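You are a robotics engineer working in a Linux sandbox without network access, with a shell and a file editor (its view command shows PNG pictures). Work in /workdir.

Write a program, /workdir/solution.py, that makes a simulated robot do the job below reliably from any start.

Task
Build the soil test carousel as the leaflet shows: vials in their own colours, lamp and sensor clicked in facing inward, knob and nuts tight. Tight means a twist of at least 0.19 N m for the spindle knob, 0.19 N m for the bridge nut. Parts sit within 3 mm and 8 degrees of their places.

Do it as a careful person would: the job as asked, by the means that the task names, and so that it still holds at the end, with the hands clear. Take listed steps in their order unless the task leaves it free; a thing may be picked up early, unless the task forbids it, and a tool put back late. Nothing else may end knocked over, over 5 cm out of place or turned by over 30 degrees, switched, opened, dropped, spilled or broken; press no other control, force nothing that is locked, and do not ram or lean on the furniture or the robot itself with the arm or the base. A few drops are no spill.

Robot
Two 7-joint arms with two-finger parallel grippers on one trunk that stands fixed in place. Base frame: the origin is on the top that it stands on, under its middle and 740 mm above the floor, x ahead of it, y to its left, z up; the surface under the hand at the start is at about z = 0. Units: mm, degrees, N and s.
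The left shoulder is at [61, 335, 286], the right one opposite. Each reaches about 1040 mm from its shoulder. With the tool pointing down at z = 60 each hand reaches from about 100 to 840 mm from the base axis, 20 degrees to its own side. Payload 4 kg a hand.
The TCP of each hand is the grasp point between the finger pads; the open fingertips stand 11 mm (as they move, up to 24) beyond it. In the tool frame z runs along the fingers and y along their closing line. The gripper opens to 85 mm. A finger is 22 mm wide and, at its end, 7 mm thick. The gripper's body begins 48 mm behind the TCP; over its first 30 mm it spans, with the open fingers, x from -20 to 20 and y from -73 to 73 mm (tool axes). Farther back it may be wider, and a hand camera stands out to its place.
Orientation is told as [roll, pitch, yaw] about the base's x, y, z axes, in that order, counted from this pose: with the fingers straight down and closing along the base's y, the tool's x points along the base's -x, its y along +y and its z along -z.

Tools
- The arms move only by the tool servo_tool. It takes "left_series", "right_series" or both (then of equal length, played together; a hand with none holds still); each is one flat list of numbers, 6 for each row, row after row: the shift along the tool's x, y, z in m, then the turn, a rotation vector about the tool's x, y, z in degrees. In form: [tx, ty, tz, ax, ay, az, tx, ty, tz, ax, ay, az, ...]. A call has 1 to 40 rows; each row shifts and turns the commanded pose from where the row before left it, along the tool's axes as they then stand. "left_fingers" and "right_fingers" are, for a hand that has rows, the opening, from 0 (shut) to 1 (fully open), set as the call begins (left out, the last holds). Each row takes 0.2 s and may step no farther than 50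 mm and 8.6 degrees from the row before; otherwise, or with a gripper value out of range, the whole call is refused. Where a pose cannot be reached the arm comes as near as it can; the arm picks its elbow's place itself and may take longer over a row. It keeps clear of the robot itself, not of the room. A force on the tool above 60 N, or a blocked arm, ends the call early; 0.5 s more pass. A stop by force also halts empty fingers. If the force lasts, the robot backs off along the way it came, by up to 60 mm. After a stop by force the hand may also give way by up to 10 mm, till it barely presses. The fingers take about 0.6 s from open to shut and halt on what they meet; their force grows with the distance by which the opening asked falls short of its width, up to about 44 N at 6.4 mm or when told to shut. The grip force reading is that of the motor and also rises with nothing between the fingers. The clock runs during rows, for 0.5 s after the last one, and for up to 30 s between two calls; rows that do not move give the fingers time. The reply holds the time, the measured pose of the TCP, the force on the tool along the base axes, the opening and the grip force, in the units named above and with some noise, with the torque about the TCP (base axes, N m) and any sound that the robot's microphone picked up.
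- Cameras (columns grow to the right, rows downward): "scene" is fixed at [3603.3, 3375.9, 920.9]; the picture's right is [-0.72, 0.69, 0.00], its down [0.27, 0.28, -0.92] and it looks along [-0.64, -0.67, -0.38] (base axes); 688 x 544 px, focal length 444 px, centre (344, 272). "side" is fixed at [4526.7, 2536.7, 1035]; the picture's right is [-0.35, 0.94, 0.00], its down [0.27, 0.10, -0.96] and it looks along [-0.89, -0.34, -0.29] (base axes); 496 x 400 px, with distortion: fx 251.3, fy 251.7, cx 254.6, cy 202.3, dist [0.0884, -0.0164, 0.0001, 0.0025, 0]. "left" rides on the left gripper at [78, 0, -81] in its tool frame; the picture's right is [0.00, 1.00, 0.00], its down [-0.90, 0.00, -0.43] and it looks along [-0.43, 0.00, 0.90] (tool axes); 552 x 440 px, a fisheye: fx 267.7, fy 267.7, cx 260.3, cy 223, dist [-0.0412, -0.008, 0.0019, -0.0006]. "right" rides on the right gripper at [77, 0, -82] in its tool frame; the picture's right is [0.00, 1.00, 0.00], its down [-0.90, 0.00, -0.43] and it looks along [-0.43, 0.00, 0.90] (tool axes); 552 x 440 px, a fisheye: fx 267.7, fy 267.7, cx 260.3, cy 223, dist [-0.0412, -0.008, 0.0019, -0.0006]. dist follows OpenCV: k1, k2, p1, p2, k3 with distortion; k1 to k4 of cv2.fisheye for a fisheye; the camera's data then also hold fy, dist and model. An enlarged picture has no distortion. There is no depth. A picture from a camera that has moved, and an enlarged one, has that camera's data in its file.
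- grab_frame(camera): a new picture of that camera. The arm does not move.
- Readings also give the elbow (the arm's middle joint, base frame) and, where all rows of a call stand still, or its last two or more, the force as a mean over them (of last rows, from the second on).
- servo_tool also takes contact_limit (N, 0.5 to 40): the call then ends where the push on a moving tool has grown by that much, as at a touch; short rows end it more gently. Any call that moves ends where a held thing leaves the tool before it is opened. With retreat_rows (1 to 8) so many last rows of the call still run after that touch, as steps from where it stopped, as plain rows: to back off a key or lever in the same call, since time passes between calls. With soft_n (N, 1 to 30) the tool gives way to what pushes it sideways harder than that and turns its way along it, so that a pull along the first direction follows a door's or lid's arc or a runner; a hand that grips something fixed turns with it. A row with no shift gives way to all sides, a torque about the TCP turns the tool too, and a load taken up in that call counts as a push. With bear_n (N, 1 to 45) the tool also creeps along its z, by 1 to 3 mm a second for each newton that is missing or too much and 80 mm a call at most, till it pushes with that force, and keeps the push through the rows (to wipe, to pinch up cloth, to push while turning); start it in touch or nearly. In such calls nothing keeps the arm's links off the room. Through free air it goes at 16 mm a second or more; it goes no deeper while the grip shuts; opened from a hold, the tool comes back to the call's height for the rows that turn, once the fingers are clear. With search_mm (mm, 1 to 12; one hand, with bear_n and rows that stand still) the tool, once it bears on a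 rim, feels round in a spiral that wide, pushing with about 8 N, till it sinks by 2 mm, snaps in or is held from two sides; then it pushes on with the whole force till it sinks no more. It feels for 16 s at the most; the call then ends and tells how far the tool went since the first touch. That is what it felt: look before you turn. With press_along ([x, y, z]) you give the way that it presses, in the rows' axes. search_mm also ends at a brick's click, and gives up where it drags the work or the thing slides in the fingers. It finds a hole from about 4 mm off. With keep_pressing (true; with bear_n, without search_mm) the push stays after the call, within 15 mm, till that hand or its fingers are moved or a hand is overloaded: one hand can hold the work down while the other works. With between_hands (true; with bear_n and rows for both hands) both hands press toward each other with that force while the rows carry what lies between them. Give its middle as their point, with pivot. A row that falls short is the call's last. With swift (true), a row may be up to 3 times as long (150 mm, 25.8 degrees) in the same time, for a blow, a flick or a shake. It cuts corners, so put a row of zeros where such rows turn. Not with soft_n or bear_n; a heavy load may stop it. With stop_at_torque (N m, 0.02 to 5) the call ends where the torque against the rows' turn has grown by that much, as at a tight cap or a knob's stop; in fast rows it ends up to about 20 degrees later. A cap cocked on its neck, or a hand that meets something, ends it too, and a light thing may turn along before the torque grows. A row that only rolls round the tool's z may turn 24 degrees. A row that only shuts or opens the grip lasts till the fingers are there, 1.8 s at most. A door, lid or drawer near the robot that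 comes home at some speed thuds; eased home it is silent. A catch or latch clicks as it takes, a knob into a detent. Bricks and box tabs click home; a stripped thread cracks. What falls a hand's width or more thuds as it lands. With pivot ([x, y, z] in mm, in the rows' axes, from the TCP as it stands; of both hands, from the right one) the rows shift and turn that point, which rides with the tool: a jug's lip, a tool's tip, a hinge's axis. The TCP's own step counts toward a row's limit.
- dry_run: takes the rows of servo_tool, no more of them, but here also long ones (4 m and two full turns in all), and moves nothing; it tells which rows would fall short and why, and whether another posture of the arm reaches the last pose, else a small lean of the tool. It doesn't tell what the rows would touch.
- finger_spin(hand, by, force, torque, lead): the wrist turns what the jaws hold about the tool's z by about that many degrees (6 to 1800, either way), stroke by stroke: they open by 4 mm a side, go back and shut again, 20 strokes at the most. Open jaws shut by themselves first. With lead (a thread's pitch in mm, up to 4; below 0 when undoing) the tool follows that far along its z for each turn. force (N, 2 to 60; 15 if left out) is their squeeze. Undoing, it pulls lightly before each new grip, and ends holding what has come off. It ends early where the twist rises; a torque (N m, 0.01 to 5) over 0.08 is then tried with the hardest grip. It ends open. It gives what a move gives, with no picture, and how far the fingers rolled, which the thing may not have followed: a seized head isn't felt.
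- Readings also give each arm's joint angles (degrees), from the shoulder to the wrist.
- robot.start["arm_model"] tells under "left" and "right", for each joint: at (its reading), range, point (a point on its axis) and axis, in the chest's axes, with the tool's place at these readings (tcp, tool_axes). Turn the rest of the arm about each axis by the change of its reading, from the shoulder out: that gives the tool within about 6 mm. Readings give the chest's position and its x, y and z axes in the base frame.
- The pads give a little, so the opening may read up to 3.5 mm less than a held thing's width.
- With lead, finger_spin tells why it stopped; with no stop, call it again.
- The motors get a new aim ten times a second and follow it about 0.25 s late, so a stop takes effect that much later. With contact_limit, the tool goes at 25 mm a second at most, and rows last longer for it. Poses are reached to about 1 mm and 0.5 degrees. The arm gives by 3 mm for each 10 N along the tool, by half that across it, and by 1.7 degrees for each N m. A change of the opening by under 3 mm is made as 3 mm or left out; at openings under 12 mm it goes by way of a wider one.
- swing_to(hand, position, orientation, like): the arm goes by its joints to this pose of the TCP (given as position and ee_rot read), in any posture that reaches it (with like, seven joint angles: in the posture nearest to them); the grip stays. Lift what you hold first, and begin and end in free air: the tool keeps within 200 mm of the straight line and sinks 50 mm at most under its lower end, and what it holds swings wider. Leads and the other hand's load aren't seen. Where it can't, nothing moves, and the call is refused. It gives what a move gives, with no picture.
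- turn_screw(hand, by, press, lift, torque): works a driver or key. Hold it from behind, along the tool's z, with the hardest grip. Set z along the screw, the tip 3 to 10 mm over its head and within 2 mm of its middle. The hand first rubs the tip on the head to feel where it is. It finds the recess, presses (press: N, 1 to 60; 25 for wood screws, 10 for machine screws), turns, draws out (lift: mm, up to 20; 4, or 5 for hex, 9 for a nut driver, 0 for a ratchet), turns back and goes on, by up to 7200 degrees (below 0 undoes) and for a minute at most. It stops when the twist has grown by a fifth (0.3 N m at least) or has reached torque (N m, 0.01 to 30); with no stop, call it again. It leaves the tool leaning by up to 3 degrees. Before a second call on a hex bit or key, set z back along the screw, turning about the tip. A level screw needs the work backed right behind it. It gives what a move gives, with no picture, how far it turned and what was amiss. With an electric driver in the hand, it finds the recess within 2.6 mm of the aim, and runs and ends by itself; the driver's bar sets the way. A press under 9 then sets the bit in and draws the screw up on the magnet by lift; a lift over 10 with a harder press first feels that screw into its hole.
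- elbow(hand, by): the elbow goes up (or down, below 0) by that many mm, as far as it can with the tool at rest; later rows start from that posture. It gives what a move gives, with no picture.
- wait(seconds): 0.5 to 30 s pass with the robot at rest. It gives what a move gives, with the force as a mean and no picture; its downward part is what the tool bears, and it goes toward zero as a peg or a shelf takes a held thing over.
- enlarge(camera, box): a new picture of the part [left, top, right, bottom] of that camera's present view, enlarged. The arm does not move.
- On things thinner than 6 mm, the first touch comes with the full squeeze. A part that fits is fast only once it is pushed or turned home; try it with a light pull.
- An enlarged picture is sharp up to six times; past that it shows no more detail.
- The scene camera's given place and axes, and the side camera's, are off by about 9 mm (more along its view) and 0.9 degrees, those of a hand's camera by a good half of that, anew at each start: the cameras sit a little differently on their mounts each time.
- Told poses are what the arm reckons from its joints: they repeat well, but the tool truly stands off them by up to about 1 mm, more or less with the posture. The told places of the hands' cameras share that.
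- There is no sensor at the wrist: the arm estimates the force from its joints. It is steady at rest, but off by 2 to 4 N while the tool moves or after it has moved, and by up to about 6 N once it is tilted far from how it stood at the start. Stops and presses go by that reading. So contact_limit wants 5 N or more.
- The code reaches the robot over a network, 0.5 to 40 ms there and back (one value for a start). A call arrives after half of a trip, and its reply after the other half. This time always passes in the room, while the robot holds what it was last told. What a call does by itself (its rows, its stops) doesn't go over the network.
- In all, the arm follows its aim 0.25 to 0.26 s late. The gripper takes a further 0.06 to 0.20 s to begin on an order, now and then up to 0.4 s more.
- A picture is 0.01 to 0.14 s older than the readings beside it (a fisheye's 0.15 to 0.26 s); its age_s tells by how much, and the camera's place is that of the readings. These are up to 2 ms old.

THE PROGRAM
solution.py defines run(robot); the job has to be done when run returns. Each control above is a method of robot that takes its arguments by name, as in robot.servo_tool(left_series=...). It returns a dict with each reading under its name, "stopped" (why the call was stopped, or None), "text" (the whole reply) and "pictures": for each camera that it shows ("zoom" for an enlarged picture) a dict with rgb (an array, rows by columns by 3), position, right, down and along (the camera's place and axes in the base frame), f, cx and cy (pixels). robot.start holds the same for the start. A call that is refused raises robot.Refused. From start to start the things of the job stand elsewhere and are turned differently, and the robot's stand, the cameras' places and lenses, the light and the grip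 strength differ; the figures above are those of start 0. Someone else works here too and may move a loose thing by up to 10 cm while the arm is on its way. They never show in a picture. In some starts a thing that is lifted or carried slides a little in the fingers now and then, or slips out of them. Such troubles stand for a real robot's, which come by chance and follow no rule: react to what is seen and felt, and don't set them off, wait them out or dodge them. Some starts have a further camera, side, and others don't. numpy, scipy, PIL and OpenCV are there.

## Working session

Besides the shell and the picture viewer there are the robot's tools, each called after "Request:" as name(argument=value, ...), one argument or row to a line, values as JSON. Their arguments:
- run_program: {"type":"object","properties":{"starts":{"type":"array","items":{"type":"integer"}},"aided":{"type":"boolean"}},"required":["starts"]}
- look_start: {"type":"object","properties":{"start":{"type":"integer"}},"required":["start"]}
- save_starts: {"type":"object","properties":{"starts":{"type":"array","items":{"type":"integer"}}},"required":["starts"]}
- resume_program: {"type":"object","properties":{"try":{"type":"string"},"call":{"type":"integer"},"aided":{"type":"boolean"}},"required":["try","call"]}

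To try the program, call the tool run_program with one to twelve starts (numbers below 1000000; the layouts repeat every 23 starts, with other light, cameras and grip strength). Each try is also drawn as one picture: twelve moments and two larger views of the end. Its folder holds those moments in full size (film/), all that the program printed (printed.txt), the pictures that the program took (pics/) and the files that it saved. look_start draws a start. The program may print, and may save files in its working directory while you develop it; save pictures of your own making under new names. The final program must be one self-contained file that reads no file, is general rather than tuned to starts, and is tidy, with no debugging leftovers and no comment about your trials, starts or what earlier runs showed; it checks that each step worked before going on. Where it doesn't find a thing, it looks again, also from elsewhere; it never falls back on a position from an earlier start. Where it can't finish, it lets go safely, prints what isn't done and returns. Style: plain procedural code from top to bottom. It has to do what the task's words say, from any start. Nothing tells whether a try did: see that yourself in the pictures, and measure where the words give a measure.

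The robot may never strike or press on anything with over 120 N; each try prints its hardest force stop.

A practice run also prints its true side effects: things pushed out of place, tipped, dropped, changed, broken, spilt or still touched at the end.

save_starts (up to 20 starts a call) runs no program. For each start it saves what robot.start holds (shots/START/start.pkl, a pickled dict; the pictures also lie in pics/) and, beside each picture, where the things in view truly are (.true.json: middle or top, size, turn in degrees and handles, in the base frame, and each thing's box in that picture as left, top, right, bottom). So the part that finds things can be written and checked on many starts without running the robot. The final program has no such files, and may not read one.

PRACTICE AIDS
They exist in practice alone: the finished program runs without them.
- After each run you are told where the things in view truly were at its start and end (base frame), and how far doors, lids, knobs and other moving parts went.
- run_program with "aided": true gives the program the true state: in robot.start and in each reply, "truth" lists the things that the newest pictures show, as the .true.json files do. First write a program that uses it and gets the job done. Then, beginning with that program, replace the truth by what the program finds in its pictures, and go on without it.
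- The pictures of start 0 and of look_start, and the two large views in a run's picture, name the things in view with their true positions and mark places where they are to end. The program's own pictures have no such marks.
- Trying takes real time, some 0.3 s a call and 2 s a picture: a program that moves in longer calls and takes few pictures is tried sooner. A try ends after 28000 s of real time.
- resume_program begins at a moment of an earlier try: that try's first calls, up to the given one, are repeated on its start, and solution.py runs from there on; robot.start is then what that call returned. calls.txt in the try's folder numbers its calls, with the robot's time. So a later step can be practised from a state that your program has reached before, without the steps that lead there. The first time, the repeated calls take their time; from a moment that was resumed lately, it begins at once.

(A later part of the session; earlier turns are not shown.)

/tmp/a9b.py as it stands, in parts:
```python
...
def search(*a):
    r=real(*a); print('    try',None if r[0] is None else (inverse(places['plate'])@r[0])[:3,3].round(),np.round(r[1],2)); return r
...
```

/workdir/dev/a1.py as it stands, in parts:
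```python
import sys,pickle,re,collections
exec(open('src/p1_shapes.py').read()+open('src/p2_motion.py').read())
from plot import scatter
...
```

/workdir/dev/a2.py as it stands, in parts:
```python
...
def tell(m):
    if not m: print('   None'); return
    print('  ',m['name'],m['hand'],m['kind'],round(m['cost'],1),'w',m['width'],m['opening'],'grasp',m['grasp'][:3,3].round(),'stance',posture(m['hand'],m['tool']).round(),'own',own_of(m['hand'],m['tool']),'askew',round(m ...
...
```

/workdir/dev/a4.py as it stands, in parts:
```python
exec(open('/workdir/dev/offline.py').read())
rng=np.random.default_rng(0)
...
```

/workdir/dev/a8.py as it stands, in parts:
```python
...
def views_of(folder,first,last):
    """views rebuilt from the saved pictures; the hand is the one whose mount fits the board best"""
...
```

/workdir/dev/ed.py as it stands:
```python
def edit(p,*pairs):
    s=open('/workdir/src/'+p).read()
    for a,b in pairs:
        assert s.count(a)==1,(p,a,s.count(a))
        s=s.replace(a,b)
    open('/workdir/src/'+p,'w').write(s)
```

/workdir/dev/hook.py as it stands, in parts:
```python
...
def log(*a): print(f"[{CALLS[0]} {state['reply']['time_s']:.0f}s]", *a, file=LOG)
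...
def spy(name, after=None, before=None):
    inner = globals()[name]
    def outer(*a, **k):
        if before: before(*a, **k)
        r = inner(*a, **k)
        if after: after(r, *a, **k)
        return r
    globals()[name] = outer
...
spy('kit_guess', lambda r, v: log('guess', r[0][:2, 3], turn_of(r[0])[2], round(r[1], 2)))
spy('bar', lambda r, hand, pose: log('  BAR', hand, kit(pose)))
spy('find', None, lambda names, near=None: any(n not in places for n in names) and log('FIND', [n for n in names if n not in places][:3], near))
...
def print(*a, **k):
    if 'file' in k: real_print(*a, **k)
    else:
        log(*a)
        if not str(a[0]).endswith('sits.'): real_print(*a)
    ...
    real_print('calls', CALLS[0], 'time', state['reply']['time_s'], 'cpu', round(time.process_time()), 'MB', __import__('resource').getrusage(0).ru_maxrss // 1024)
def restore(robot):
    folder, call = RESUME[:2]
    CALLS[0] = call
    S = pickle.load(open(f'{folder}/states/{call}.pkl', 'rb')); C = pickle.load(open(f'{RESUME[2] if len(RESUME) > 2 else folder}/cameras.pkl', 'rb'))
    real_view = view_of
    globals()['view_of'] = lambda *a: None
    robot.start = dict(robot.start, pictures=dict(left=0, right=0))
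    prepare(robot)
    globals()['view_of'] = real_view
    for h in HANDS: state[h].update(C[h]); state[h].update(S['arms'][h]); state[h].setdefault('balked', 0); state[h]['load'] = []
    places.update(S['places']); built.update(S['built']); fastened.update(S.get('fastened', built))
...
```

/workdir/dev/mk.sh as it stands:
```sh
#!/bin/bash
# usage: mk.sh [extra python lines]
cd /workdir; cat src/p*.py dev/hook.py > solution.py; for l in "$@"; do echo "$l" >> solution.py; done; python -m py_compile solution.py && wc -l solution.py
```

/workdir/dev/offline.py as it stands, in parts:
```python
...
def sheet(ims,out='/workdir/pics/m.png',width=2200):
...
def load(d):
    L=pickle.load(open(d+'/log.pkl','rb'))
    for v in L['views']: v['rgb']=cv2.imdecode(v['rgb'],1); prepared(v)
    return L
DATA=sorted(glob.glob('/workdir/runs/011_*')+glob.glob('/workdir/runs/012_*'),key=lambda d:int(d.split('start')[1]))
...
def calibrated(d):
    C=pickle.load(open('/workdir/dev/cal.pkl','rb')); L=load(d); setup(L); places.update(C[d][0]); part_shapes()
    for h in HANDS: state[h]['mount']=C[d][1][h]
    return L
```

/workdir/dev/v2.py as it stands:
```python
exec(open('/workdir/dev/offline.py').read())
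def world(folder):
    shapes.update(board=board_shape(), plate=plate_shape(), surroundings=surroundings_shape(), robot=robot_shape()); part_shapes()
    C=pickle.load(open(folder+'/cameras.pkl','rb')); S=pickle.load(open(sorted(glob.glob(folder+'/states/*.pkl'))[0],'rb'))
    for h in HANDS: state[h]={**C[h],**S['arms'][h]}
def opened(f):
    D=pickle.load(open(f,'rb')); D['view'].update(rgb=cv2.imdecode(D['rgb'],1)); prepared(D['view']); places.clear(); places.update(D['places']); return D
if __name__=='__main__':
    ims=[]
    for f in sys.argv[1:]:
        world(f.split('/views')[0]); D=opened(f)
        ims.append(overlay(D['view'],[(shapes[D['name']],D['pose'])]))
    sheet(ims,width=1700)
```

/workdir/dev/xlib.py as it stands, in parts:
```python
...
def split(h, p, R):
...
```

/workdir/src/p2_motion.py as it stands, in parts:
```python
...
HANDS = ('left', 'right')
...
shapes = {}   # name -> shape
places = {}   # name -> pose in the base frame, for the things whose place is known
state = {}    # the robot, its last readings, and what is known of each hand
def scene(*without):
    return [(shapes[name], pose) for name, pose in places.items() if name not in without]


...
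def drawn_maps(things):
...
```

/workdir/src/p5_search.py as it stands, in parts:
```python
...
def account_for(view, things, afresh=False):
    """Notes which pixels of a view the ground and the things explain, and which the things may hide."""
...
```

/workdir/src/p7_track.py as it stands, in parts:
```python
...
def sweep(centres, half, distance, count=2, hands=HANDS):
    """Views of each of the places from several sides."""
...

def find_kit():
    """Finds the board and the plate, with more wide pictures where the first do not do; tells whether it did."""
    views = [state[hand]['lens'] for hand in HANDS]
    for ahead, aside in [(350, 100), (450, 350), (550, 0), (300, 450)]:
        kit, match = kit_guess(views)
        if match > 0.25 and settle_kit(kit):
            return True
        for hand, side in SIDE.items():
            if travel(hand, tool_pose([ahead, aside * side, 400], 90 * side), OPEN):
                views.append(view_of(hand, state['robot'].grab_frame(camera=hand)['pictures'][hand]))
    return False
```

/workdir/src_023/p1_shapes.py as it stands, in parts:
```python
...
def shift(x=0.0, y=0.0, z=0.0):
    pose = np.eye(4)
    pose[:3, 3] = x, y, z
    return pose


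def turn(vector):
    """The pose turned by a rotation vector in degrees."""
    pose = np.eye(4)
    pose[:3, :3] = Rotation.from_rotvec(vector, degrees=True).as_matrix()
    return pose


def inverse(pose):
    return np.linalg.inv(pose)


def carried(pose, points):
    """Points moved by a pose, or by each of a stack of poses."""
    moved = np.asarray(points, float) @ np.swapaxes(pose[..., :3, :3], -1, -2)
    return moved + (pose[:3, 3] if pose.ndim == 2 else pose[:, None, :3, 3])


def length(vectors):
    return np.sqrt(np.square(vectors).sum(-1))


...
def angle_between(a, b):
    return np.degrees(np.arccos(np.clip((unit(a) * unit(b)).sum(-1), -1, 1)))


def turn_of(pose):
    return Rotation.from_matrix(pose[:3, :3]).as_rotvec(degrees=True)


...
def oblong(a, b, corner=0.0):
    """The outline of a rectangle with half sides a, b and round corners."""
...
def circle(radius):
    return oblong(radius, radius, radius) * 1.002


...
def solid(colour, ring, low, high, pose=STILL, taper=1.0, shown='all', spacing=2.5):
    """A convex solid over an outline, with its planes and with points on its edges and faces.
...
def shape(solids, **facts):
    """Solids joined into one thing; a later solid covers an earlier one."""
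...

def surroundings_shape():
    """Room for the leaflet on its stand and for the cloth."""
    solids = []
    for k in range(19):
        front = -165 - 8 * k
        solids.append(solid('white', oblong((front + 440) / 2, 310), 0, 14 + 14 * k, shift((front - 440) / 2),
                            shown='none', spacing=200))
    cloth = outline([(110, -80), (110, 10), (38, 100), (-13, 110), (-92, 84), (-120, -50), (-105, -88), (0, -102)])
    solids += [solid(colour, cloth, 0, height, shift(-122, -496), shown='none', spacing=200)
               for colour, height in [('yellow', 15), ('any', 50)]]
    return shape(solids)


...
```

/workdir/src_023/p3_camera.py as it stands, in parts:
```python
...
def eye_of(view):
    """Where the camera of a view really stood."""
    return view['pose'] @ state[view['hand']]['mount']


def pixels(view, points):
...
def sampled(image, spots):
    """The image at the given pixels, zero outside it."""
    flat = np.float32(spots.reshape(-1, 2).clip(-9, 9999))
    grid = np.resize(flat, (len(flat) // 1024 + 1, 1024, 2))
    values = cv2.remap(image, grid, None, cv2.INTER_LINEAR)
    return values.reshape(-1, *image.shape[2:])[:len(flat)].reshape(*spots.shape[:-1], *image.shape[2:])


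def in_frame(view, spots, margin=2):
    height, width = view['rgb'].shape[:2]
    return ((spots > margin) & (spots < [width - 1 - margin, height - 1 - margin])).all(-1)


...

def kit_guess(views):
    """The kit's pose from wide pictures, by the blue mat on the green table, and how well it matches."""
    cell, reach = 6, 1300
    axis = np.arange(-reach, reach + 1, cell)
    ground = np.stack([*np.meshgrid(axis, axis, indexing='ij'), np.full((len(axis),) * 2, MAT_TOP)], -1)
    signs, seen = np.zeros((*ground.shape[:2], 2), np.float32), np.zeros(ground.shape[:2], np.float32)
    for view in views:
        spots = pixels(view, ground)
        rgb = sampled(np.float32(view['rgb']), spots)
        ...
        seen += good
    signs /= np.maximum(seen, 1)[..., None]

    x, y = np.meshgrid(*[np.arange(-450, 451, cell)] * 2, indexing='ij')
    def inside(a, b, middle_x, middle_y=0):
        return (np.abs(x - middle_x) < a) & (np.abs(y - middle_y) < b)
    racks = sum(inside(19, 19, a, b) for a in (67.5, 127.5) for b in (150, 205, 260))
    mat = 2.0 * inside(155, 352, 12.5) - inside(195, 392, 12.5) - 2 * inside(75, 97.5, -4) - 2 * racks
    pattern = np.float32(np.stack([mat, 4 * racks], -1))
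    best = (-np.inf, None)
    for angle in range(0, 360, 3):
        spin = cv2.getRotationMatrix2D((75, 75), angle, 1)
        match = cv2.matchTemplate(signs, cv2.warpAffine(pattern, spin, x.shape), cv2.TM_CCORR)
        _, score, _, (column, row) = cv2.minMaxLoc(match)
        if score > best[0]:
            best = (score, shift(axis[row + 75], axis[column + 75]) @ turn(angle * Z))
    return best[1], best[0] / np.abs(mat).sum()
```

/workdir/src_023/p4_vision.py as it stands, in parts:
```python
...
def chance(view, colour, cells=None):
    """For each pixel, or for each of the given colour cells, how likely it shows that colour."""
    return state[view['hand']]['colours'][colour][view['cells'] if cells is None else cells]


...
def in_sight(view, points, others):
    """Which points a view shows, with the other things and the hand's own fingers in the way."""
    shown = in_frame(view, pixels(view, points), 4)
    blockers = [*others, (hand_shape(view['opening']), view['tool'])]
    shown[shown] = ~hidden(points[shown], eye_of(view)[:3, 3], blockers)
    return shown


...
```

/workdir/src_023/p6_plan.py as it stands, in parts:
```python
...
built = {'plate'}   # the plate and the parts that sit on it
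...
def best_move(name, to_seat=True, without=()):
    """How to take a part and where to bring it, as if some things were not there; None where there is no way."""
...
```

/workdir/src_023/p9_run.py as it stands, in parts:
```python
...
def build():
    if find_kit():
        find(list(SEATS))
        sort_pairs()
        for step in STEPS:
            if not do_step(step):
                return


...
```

View /workdir/pics/m.png

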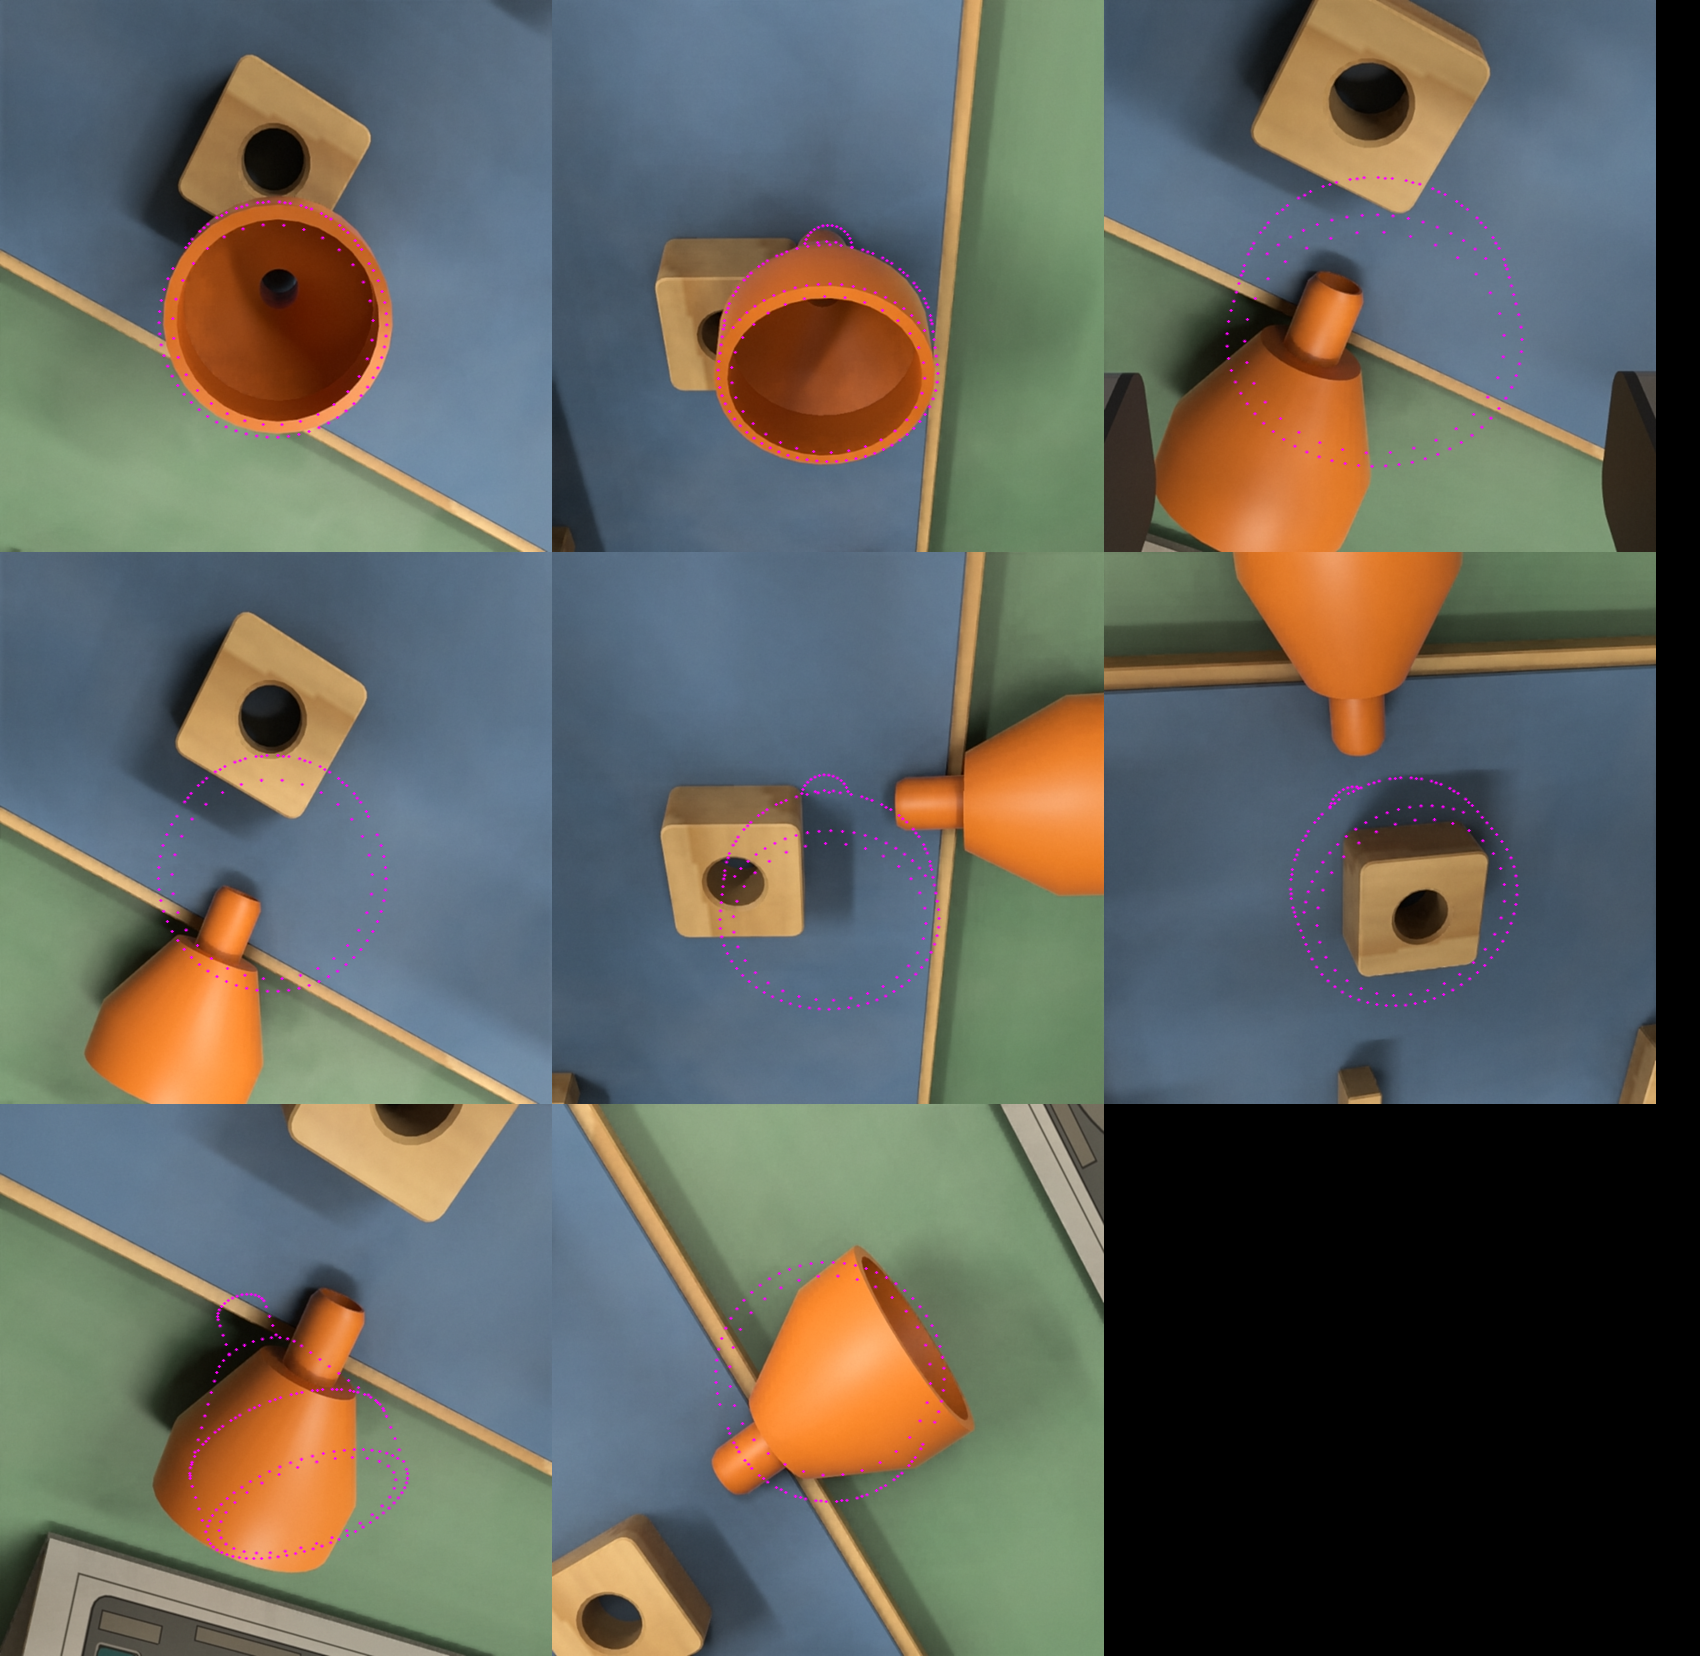

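```bash
cd /workdir && cat > dev/b1.py <<'E'
exec(open('/workdir/dev/offline.py').read())
ims=[]
for d in DATA:
    L=calibrated(d); V=[v for v in L['views'] if v['tag'] in ('plate','survey')]
    x,y=np.meshgrid(np.arange(-300,-100,1.),np.arange(-420,420,1.),indexing='ij')
    P=carried(places['board'],np.stack([x,y,0*x],-1).reshape(-1,3))
    S=np.zeros((len(P),3)); W=np.zeros(len(P))
    for v in V:
        eye=carried(inverse(places['board']),eye_of(v)[:3,3])
        sp=pixels(v,P); w=in_frame(v,sp)*(eye[0]>-150)*(300/length(P-eye_of(v)[:3,3]))**4
        S+=sampled(np.float32(v['rgb']),sp)*w[:,None]; W+=w
    im=np.uint8(S/np.maximum(W,1e-6)[:,None]).reshape(*x.shape,3).copy()
    cv2.line(im,(0,135),(840,135),(255,0,255),1); cv2.putText(im,d.split('start')[1],(5,20),0,.7,(255,0,0),2)
    ims.append(im)
sheet(ims,width=1680)
E
OMP_NUM_THREADS=1 timeout 500 python dev/b1.py
```

```text
(no output)
```

View /workdir/pics/m.png

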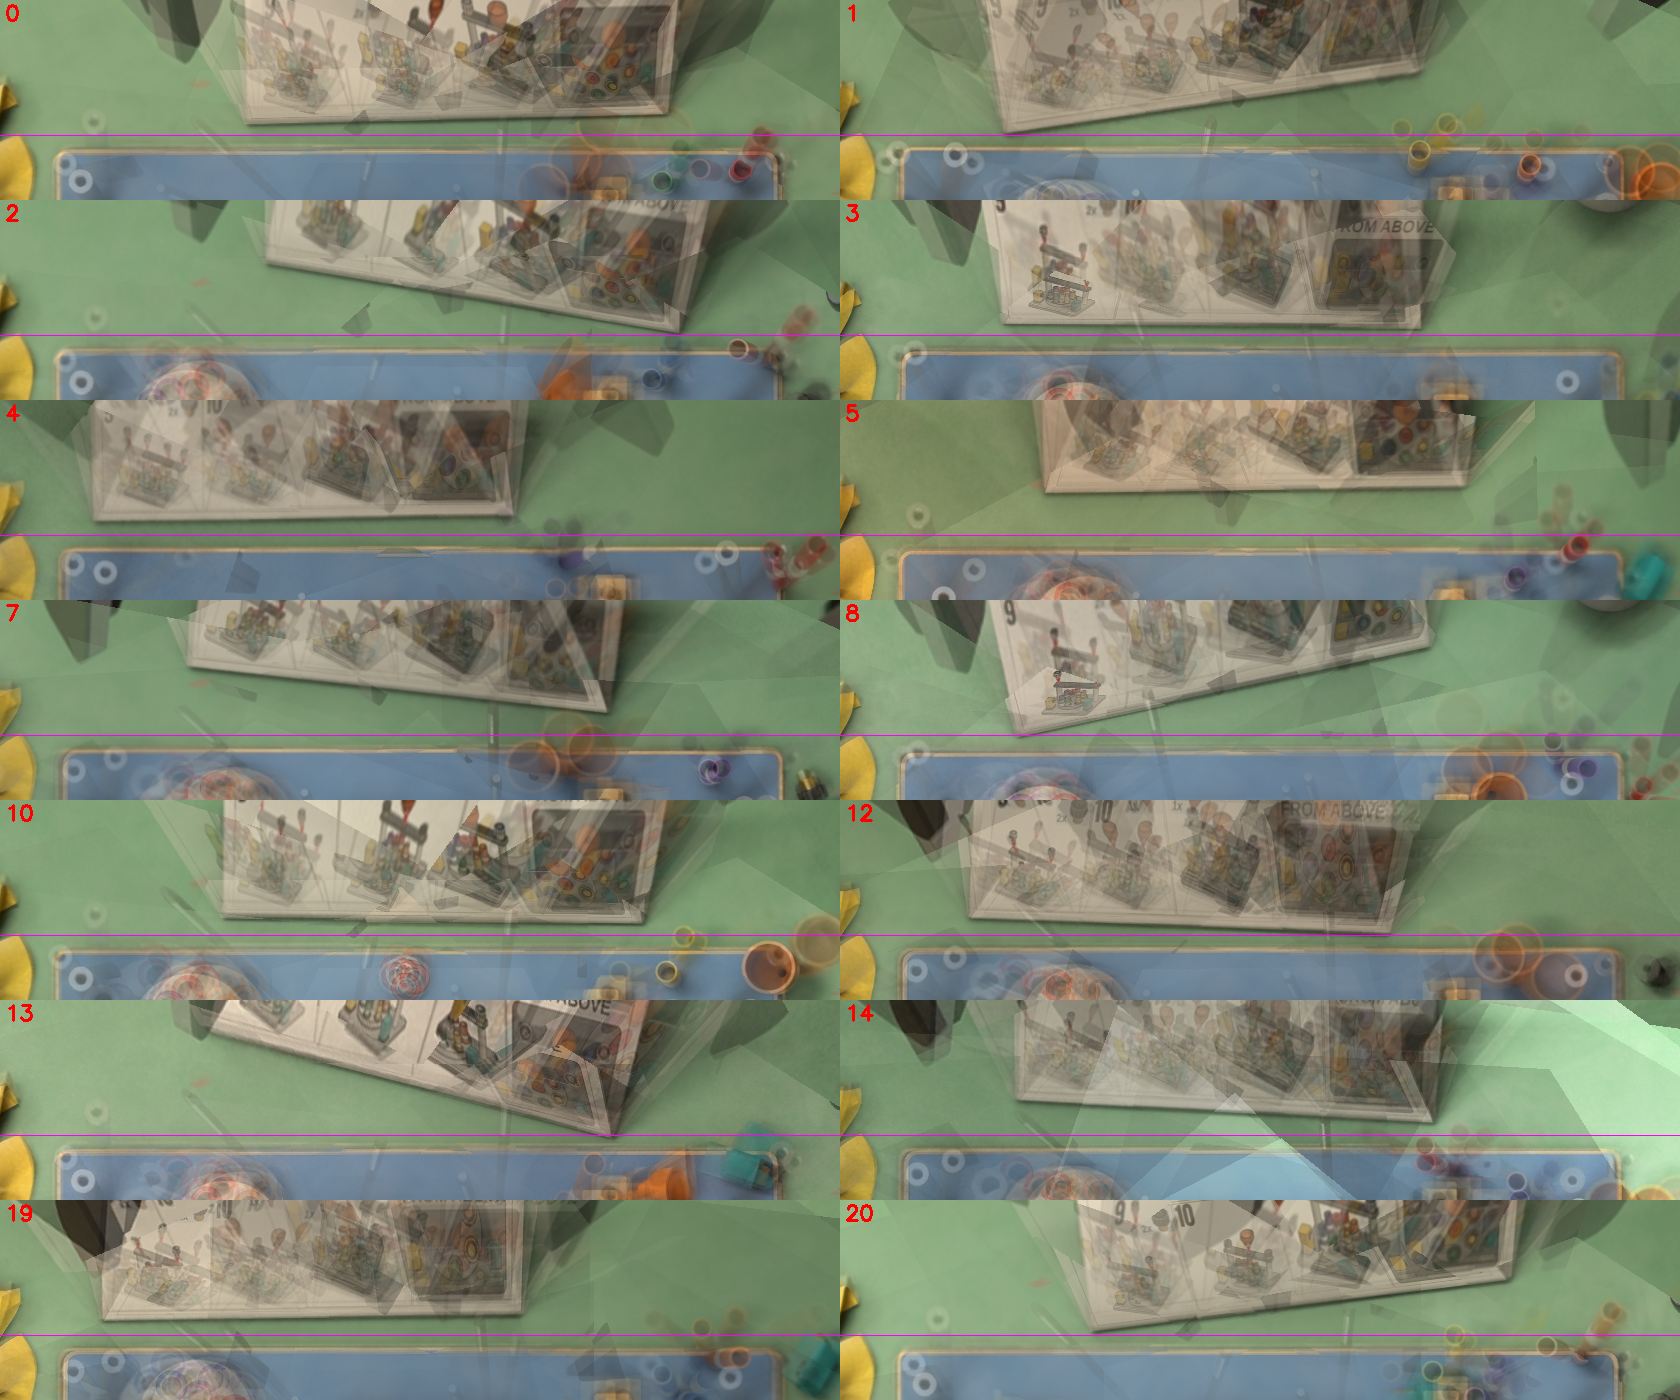

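```bash
cd /workdir && cp -r src src_024 && cat > /tmp/e2.py <<'E'
exec(open('/workdir/dev/ed.py').read())
edit('p1_shapes.py',
('''def surroundings_shape():
    """Room for the leaflet on its stand and for the cloth."""
    solids = []
    for k in range(19):
        front = -165 - 8 * k
        solids.append(solid('white', oblong((front + 440) / 2, 310), 0, 14 + 14 * k, shift((front - 440) / 2),
                            shown='none', spacing=200))
''','''def surroundings_shape(foot=shift(-165), half=335):
    """Room for the cloth, and for the leaflet that leans back from its foot; at first, wherever that may be."""
    solids = [solid('white', oblong(140 - 3.8 * k, half), 0, 14 + 14 * k, foot @ shift(-140 - 3.8 * k),
                    shown='none', spacing=200) for k in range(19)]
'''))
edit('p3_camera.py',
('''def kit_guess(views):''','''def best_match(signs, pattern, angles):
    """The cell and the angle at which a square pattern matches a map best, and how well."""
    middle, best = len(pattern) // 2, (-np.inf,)
    for angle in angles:
        spin = cv2.getRotationMatrix2D((middle, middle), angle, 1)
        match = cv2.matchTemplate(signs, cv2.warpAffine(pattern, spin, pattern.shape[:2]), cv2.TM_CCORR)
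        _, score, _, (column, row) = cv2.minMaxLoc(match)
        best = max(best, (score, row + middle, column + middle, angle))
    return best


def kit_guess(views):'''),
('''    pattern = np.float32(np.stack([mat, 4 * racks], -1))
    best = (-np.inf, None)
    for angle in range(0, 360, 3):
        spin = cv2.getRotationMatrix2D((75, 75), angle, 1)
        match = cv2.matchTemplate(signs, cv2.warpAffine(pattern, spin, x.shape), cv2.TM_CCORR)
        _, score, _, (column, row) = cv2.minMaxLoc(match)
        if score > best[0]:
            best = (score, shift(axis[row + 75], axis[column + 75]) @ turn(angle * Z))
    return best[1], best[0] / np.abs(mat).sum()
''','''    score, row, column, angle = best_match(signs, np.float32(np.stack([mat, 4 * racks], -1)), range(0, 360, 3))
    return shift(axis[row], axis[column]) @ turn(angle * Z), score / np.abs(mat).sum()


def leaflet_guess(views):
    """The pose of the leaflet's foot in the kit's frame, by where the table ends, and how well it matches."""
    cell = 3
    depths, widths = np.arange(-560, 120, cell), np.arange(-440, 441, cell)
    ground = np.stack(np.meshgrid(depths, widths, [0], indexing='ij'), -1)[:, :, 0]
    points, (signs, seen) = carried(places['board'], ground), np.zeros((2, *ground.shape[:2]), np.float32)
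    for view in views:
        if carried(inverse(places['board']), view['pose'][:3, 3])[0] > -230:
            spots = pixels(view, points)
            good = in_frame(view, spots) & (ground[..., 0] < -150)
            signs += (1 - 2 * sampled(chance(view, 'table'), spots)) * good
            seen += good
    x, y = np.meshgrid(*[np.arange(-255, 256, cell)] * 2, indexing='ij')
    pattern = np.float32(2 * ((-21 < x) & (x < 0) & (np.abs(y) < 210)) - 1.0 * ((np.abs(x) < 21) & (np.abs(y) < 250)))
    score, row, column, angle = best_match(signs / np.maximum(seen, 1), pattern, range(-25, 26))
    return shift(depths[row], widths[column]) @ turn(angle * Z), score / np.abs(pattern).sum()
'''))
E
python /tmp/e2.py; cat > dev/b2.py <<'E'
exec(open('/workdir/dev/offline.py').read())
ims=[]
for d in DATA:
    L=calibrated(d); V=[v for v in L['views'] if v['tag'] in ('plate','survey')]
    t=time.time(); foot,m=leaflet_guess(V); f2,m2=leaflet_guess([v for v in V if v['tag']=='plate'])
    print(d[-7:],foot[:2,3],round(turn_of(foot)[2]),round(m,2),'| plate views only',f2[:2,3],round(turn_of(f2)[2]),round(m2,2),round(time.time()-t,1))
    F=places['board']@foot
    top=carried(F,[[-150,y,260] for y in (-210,0,210)]+[[0,y,0] for y in (-210,0,210)])
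    v=max(V,key=lambda v:in_frame(v,pixels(v,top)).sum()+0.1*in_frame(v,pixels(v,carried(F,[[-75,y,130] for y in (-210,0,210)]))).sum())
    im=v['rgb'].copy()
    P=[[-h*math.tan(math.radians(30)),y,h] for y in (-210,210) for h in range(0,261,10)]+[[-h*math.tan(math.radians(30)),y,h] for h in (0,260) for y in range(-210,211,10)]
    for u in pixels(v,carried(F,P)): cv2.circle(im,tuple(np.round(u).clip(-9,999).astype(int)),2,(255,0,255),-1)
    ims.append(cv2.resize(im,(400,400)))
sheet(ims,width=2000)
E
OMP_NUM_THREADS=1 timeout 500 python dev/b2.py
```

```text
_start0 [-179.   37.] 1 0.81 | plate views only [-182.   52.] 1 0.66 0.5
_start1 [-197.  -41.] 8 0.84 | plate views only [-197.  -44.] 8 0.81 0.4
_start2 [-203.   49.] -9 0.84 | plate views only [-206.   37.] -10 0.8 0.4
_start3 [-176.  -47.] 0 0.84 | plate views only [-176.  -41.] 0 0.71 0.4
_start4 [-179. -116.] 1 0.88 | plate views only [-182.  -74.] 0 0.56 0.3
_start5 [-209.   -8.] 1 0.84 | plate views only [-209.    1.] 0 0.72 0.4
_start7 [-209.  -20.] -6 0.82 | plate views only [-218.  -98.] -6 0.61 0.3
_start8 [-209.  -38.] 12 0.83 | plate views only [-206.  -59.] 12 0.62 0.4
start10 [-179.   13.] -1 0.88 | plate views only [-179.   19.] -1 0.81 0.4
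start12 [-173.  -83.] -2 0.76 | plate views only [-173.  -62.] -2 0.71 0.4
start13 [-215.   -8.] -14 0.82 | plate views only [-218.  -17.] -14 0.76 0.4
start14 [-188.  -38.] -3 0.76 | plate views only [-191.  -77.] -3 0.6 0.4
start19 [-182. -110.] 1 0.87 | plate views only [-182.  -86.] 1 0.78 0.4
start20 [-194.   40.] 7 0.86 | plate views only [-197.   52.] 7 0.81 0.4
```

View /workdir/pics/m.png

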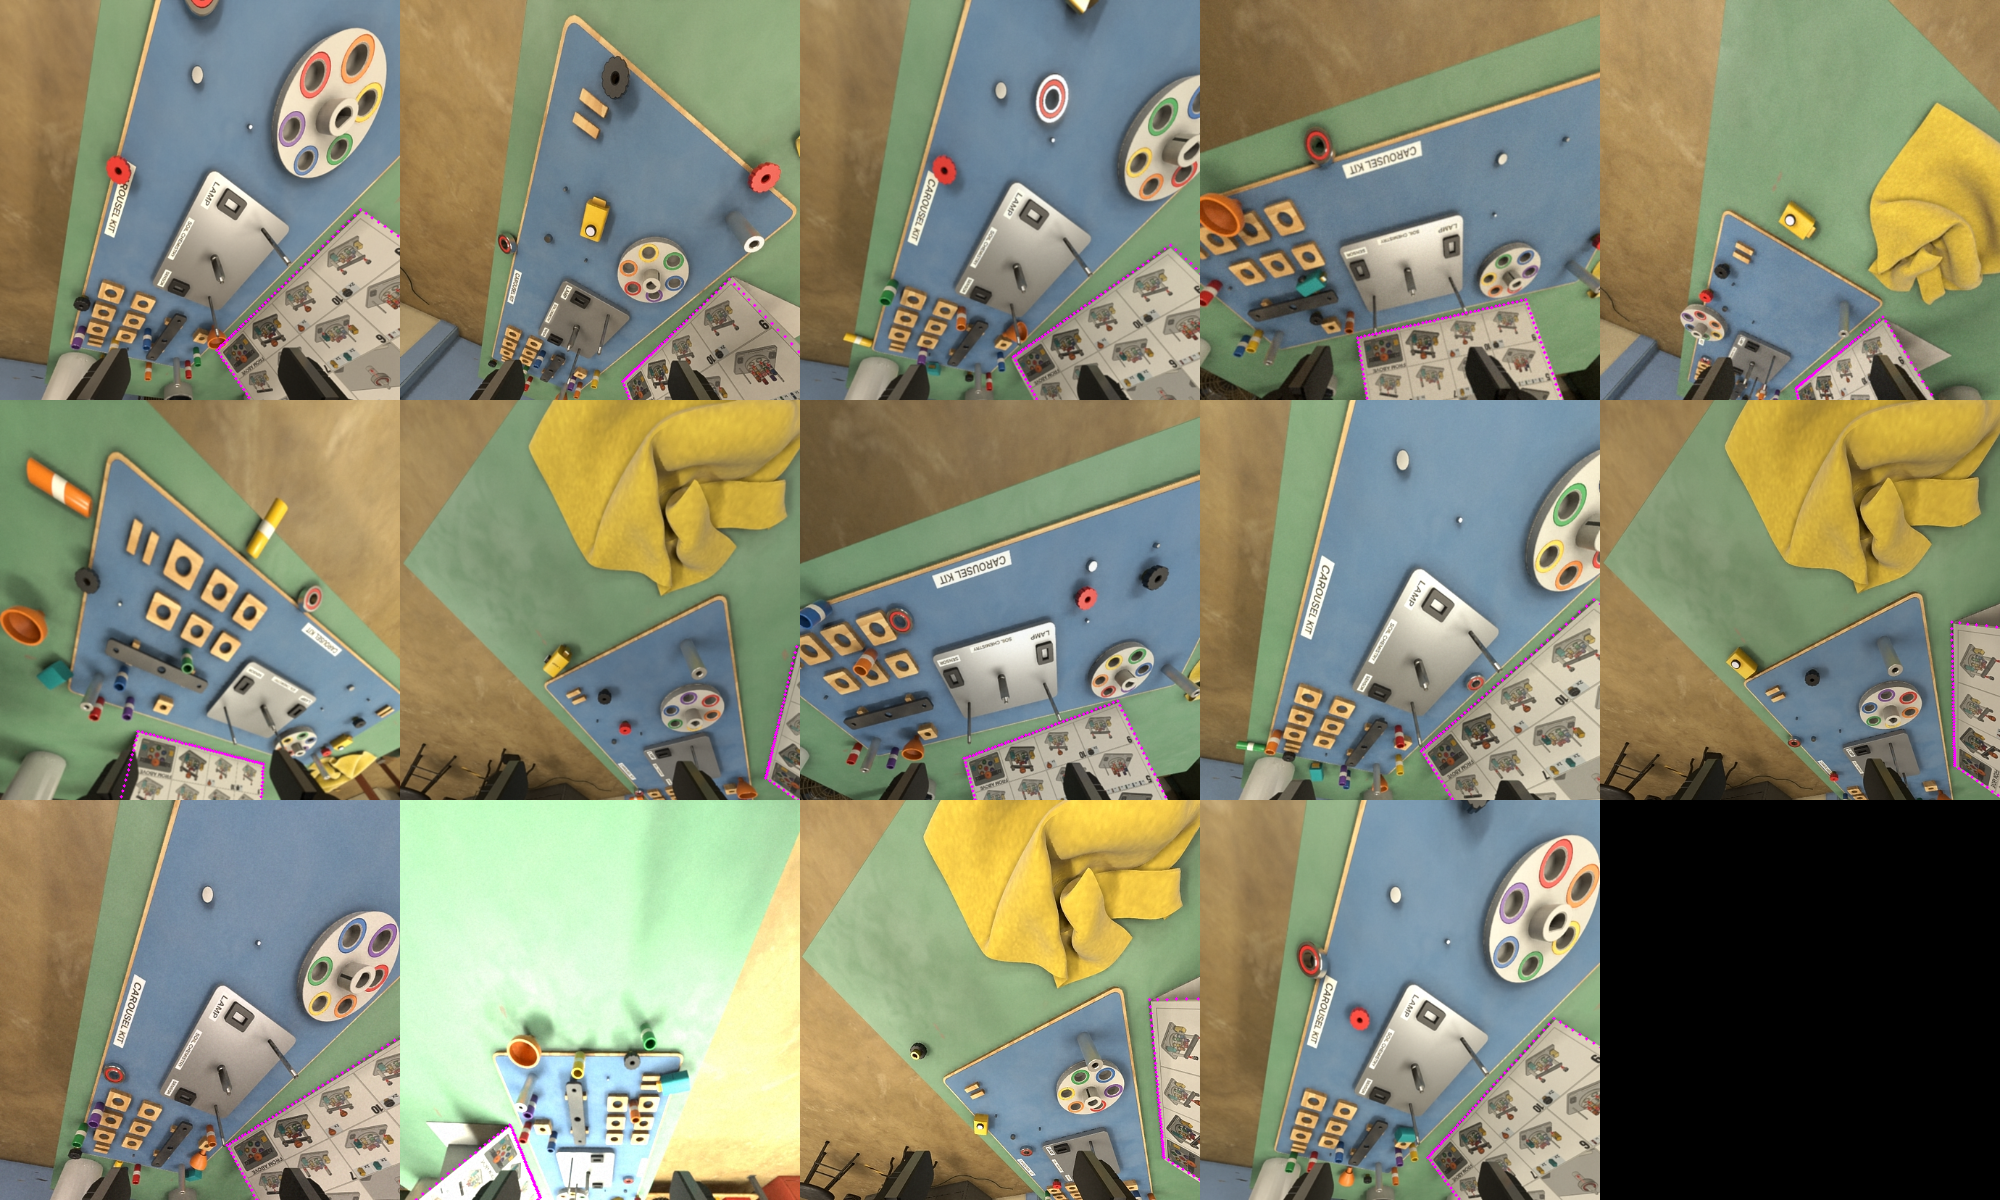

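```bash
cd /workdir && cat > dev/b3.py <<'E'
exec(open('/workdir/dev/offline.py').read())
for d in DATA:
    L=calibrated(d); V=[v for v in L['views'] if v['tag'] in ('plate','survey')]
    foot,m=leaflet_guess(V); F=places['board']@foot; out=[]
    leans=np.arange(10,50,2.)
    for lean in leans:
        best=0
        for dy in range(-6,7,2):
            S=0;N=0
            for side in (-1,1):
                h=np.arange(20,280,4.)
                P=lambda y: carried(F,np.c_[-3-h*math.sin(math.radians(lean)),0*h+side*y+dy,h*math.cos(math.radians(lean))])
                for v in V:
                    a,b=pixels(v,P(206)),pixels(v,P(214)); ok=in_frame(v,a)&in_frame(v,b)
                    if ok.any():
                        ok&=in_sight(v,P(210),[])
                        S+=(ok*(sampled(chance(v,'table'),b)-sampled(chance(v,'table'),a))).sum(); N+=ok.sum()
            best=max(best,S/max(N,1))
        out.append(best)
    out=np.array(out); print(d[-7:],'lean',leans[out.argmax()],out.max().round(2),'>90%:',leans[out>.9*out.max()])
E
OMP_NUM_THREADS=1 timeout 570 python dev/b3.py
```

```text
_start0 lean 26.0 0.74 >90%: [24. 26. 28.]
_start1 lean 26.0 0.61 >90%: [26. 28. 30. 32.]
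_start2 lean 26.0 0.82 >90%: [14. 16. 18. 20. 22. 24. 26. 28.]
_start3 lean 26.0 0.75 >90%: [22. 24. 26. 28.]
_start4 lean 28.0 0.68 >90%: [26. 28. 30.]
_start5 lean 24.0 0.54 >90%: [20. 22. 24. 26.]
_start7 lean 28.0 0.46 >90%: [24. 26. 28. 30.]
_start8 lean 24.0 0.73 >90%: [22. 24. 26. 28.]
start10 lean 26.0 0.83 >90%: [20. 22. 24. 26. 28.]
start12 lean 26.0 0.48 >90%: [24. 26. 28.]
start13 lean 30.0 0.84 >90%: [24. 26. 28. 30. 32.]
start14 lean 26.0 0.48 >90%: [24. 26.]
start19 lean 24.0 0.54 >90%: [22. 24. 26. 28.]
start20 lean 26.0 0.73 >90%: [22. 24. 26. 28.]
```

```bash
cd /workdir && cat > /tmp/e3.py <<'E'
exec(open('/workdir/dev/ed.py').read())
edit('p1_shapes.py',
('''oblong(140 - 3.8 * k, half), 0, 14 + 14 * k, foot @ shift(-140 - 3.8 * k),
                    shown='none', spacing=200) for k in range(19)]''','''oblong(130 - 3.2 * k, half), 0, 14 + 14 * k, foot @ shift(-130 - 3.2 * k),
                    shown='none', spacing=200) for k in range(20)]'''))
edit('p7_track.py',
('''def find_kit():''','''def find_leaflet():
    """Narrows the room that is kept for the leaflet to where it is seen to stand."""
    foot, match = leaflet_guess(sweep(carried(places['board'], [(-160, y, 0) for y in (-230, 170)]), 215, 340))
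    if match > 0.68:
        shapes['surroundings'] = surroundings_shape(foot, 228)
        drawn_maps.cache_clear()


def find_kit():'''))
edit('p9_run.py',('''    if find_kit():
''','''    if find_kit():
        find_leaflet()
'''))
E
python /tmp/e3.py
python - <<'E'
s=open('/workdir/dev/hook.py').read()
s=s.replace("spy('bar',","spy('leaflet_guess', lambda r, v: log('LEAFLET', len(v), r[0][:2, 3], round(turn_of(r[0])[2]), round(r[1], 2)))\nspy('bar',",1)
s=s.replace("    restore(robot)\n    for step","    restore(robot)\n    find_leaflet()\n    for step",1)
open('/workdir/dev/hook.py','w').write(s)
E
cat > dev/b4.py <<'E'
exec(open("/workdir/dev/a8.py").read().rsplit("if __name__",1)[0])
exec(open('/workdir/dev/a2.py').read().split('\n',1)[1].rsplit("if __name__",1)[0])
folder='runs/024_start91'; world(folder); S=pickle.load(open(f'{folder}/states/883.pkl','rb'))
places.update({k:S['places'][k] for k in ('robot','board','plate','surroundings')})
V=views_of(folder,0,95); foot,m=leaflet_guess(V); print(len(V),foot[:2,3],turn_of(foot)[2],m)
shapes['surroundings']=surroundings_shape(foot,228); drawn_maps.cache_clear()
for calls in [('0890','0893'),('0890','0893','0896'),('0942','0945')]:
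    Ds=[opened(f'{folder}/views/{c}_examine.pkl') for c in calls]; W=[d['view'] for d in Ds]
    places.pop('funnel',None)
    for v in W: account_for(v,scene(),True)
    pose,match,lead=search('funnel',[carried(Ds[0]['pose'],shapes['funnel']['centre'])],W,Ds[0]['pose'])
    print(calls,None if pose is None else (carried(pose,shapes['funnel']['centre']).round(1),round(angle_between(pose[:3,2],Z))),np.round(match,2),round(lead))
places['funnel']=pose; built.update(S['built'])
for h in HANDS: state[h]['barred']=[]
tell(best_move('funnel'))
E
OMP_NUM_THREADS=1 timeout 500 python dev/b4.py
```

```text
24 [-212.   -2.] 4.0 0.81768936
('0890', '0893') (array([330.6, 172.8,  20.8]), 83) [0.96 0.51] 68
('0890', '0893', '0896') (array([332.2, 171.9,  19.8]), 180) [0.24 0.1 ] 3
('0942', '0945') (array([330.3, 172.6,  21. ]), 82) [0.95 0.51] 69
   funnel right lying 9.1 w 44 59 grasp [20.  0. 46.] stance [585.  60.  44.   8.   1. -53.] own [598. 531. 601.] askew 0.0 goal [ 498. -224.   33.] tilt 90
```

```bash
cd /workdir && cat > dev/b5.py <<'E'
exec(open("/workdir/dev/a8.py").read().rsplit("if __name__",1)[0])
import re
done=set()
for folder in sorted(glob.glob('runs/02[0234]_start*'),reverse=True):
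    s=int(folder.split('start')[1])%23
    if s in done or not glob.glob(folder+'/states/*.pkl'): continue
    done.add(s); world(folder); moves=re.findall(r'\[(\d+) \d+s\] MOVE (.*?) (left|right) (\w+) cost (\S+) .*? from \((\S+?),',open(folder+'/log.txt').read())
    S=pickle.load(open(f'{folder}/states/{moves[0][0]}.pkl','rb')); places.clear()
    places.update({k:S['places'][k] for k in ('robot','board','plate','surroundings')})
    V=views_of(folder,0,95); foot,m=leaflet_guess(V); del V
    shapes['surroundings']=surroundings_shape(foot,228); drawn_maps.cache_clear(); out=[]
    for call,name,hand,kind,cost,x in moves:
        if float(x)>-70 and name not in ('bridge','funnel','nut 1','nut 2'): continue
        S=pickle.load(open(f'{folder}/states/{call}.pkl','rb')); places.clear(); places.update(S['places']); built.clear(); built.update(S['built'])
        for h in HANDS: state[h].update(S['arms'][h])
        mv=best_move(name)
        if mv is None or abs(mv['cost']-float(cost))>0.8: out.append((call,name,kind,cost,mv and (mv['kind'],round(mv['cost'],1))))
    print(folder[5:],s,foot[:2,3],round(turn_of(foot)[2]),round(m,2),out,flush=True)
E
(OMP_NUM_THREADS=1 timeout 3000 python dev/b5.py > /tmp/b5.txt 2>&1 &) ; dev/mk.sh "RESUME=('/workdir/runs/024_start91', 883)"; sed -n 881,886p runs/024_start91/calls.txt
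```

```text
2032 solution.py
881 1928.2 s dry_run
882 1932.7 s servo_tool
883 1932.7 s enlarge
884 1935.5 s dry_run
885 1938.4 s servo_tool
886 1938.4 s enlarge
```

Request:
resume_program(
  try="024_start91",
  call=883,
)

```text
start 91: the program ran to its end; ended at 2071 s after 88 calls; force stops 0; side effects: none; picture: runs/025_start91/film.png
truly, at the start (base frame, mm): spindle bearing middle [452.0, -299.0, 17.0], turned -36.0 degrees; vial carousel middle [425.0, -185.0, 35.0], turned 115.0 degrees; red vial middle [360.0, 295.0, 37.0], turned -31.0 degrees; orange vial middle [625.0, 392.0, 26.0], turned 104.0 degrees; yellow vial middle [651.0, 257.0, 37.0], turned -88.0 degrees; green vial middle [385.0, 359.0, 37.0], turned 107.0 degrees; blue vial middle [512.0, 384.0, 26.0], turned -153.0 degrees; purple vial middle [349.0, 397.0, 26.0], turned 62.0 degrees; long spacer middle [400.0, -315.0, 52.0], turned 90.0 degrees; long spacer middle [400.0, 315.0, 52.0], turned 90.0 degrees; funnel bridge middle [475.0, 228.0, 29.0], turned 90.0 degrees; feed funnel middle [373.0, 176.0, 39.0], turned -55.0 degrees; spindle knob middle [674.0, -12.0, 12.0], turned 37.0 degrees; test lamp middle [635.0, -394.0, 15.0], turned 146.0 degrees; colour sensor middle [587.0, 159.0, 34.0], turned 169.0 degrees; bridge nut middle [547.0, -387.0, 12.0], turned -5.0 degrees
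truly, at the end (base frame, mm): spindle bearing middle [488.0, 0.0, 32.0], turned -143.0 degrees; vial carousel middle [488.0, 0.0, 62.0], turned 90.0 degrees; red vial middle [450.0, 1.0, 68.0], turned 93.0 degrees; orange vial middle [470.0, 34.0, 68.0], turned 37.0 degrees; yellow vial middle [508.0, 34.0, 68.0], turned -82.0 degrees; green vial middle [528.0, 0.0, 68.0], turned 40.0 degrees; blue vial middle [508.0, -34.0, 68.0], turned -115.0 degrees; purple vial middle [469.0, -34.0, 68.0], turned -156.0 degrees; long spacer middle [450.0, -75.0, 66.0], turned -130.0 degrees; long spacer middle [450.0, 74.0, 66.0], turned -2.0 degrees; funnel bridge middle [449.0, 1.0, 111.0], turned 90.0 degrees; feed funnel middle [449.0, 1.0, 125.0], turned 15.0 degrees; spindle knob middle [488.0, 0.0, 98.0], turned -120.0 degrees; test lamp middle [514.0, -75.0, 53.0], turned 90.0 degrees; colour sensor middle [514.0, 76.0, 53.0], turned 90.0 degrees; bridge nut middle [449.0, -74.0, 127.0], turned -48.0 degrees
calls 971 time 2070.8 cpu 14 MB 309
```

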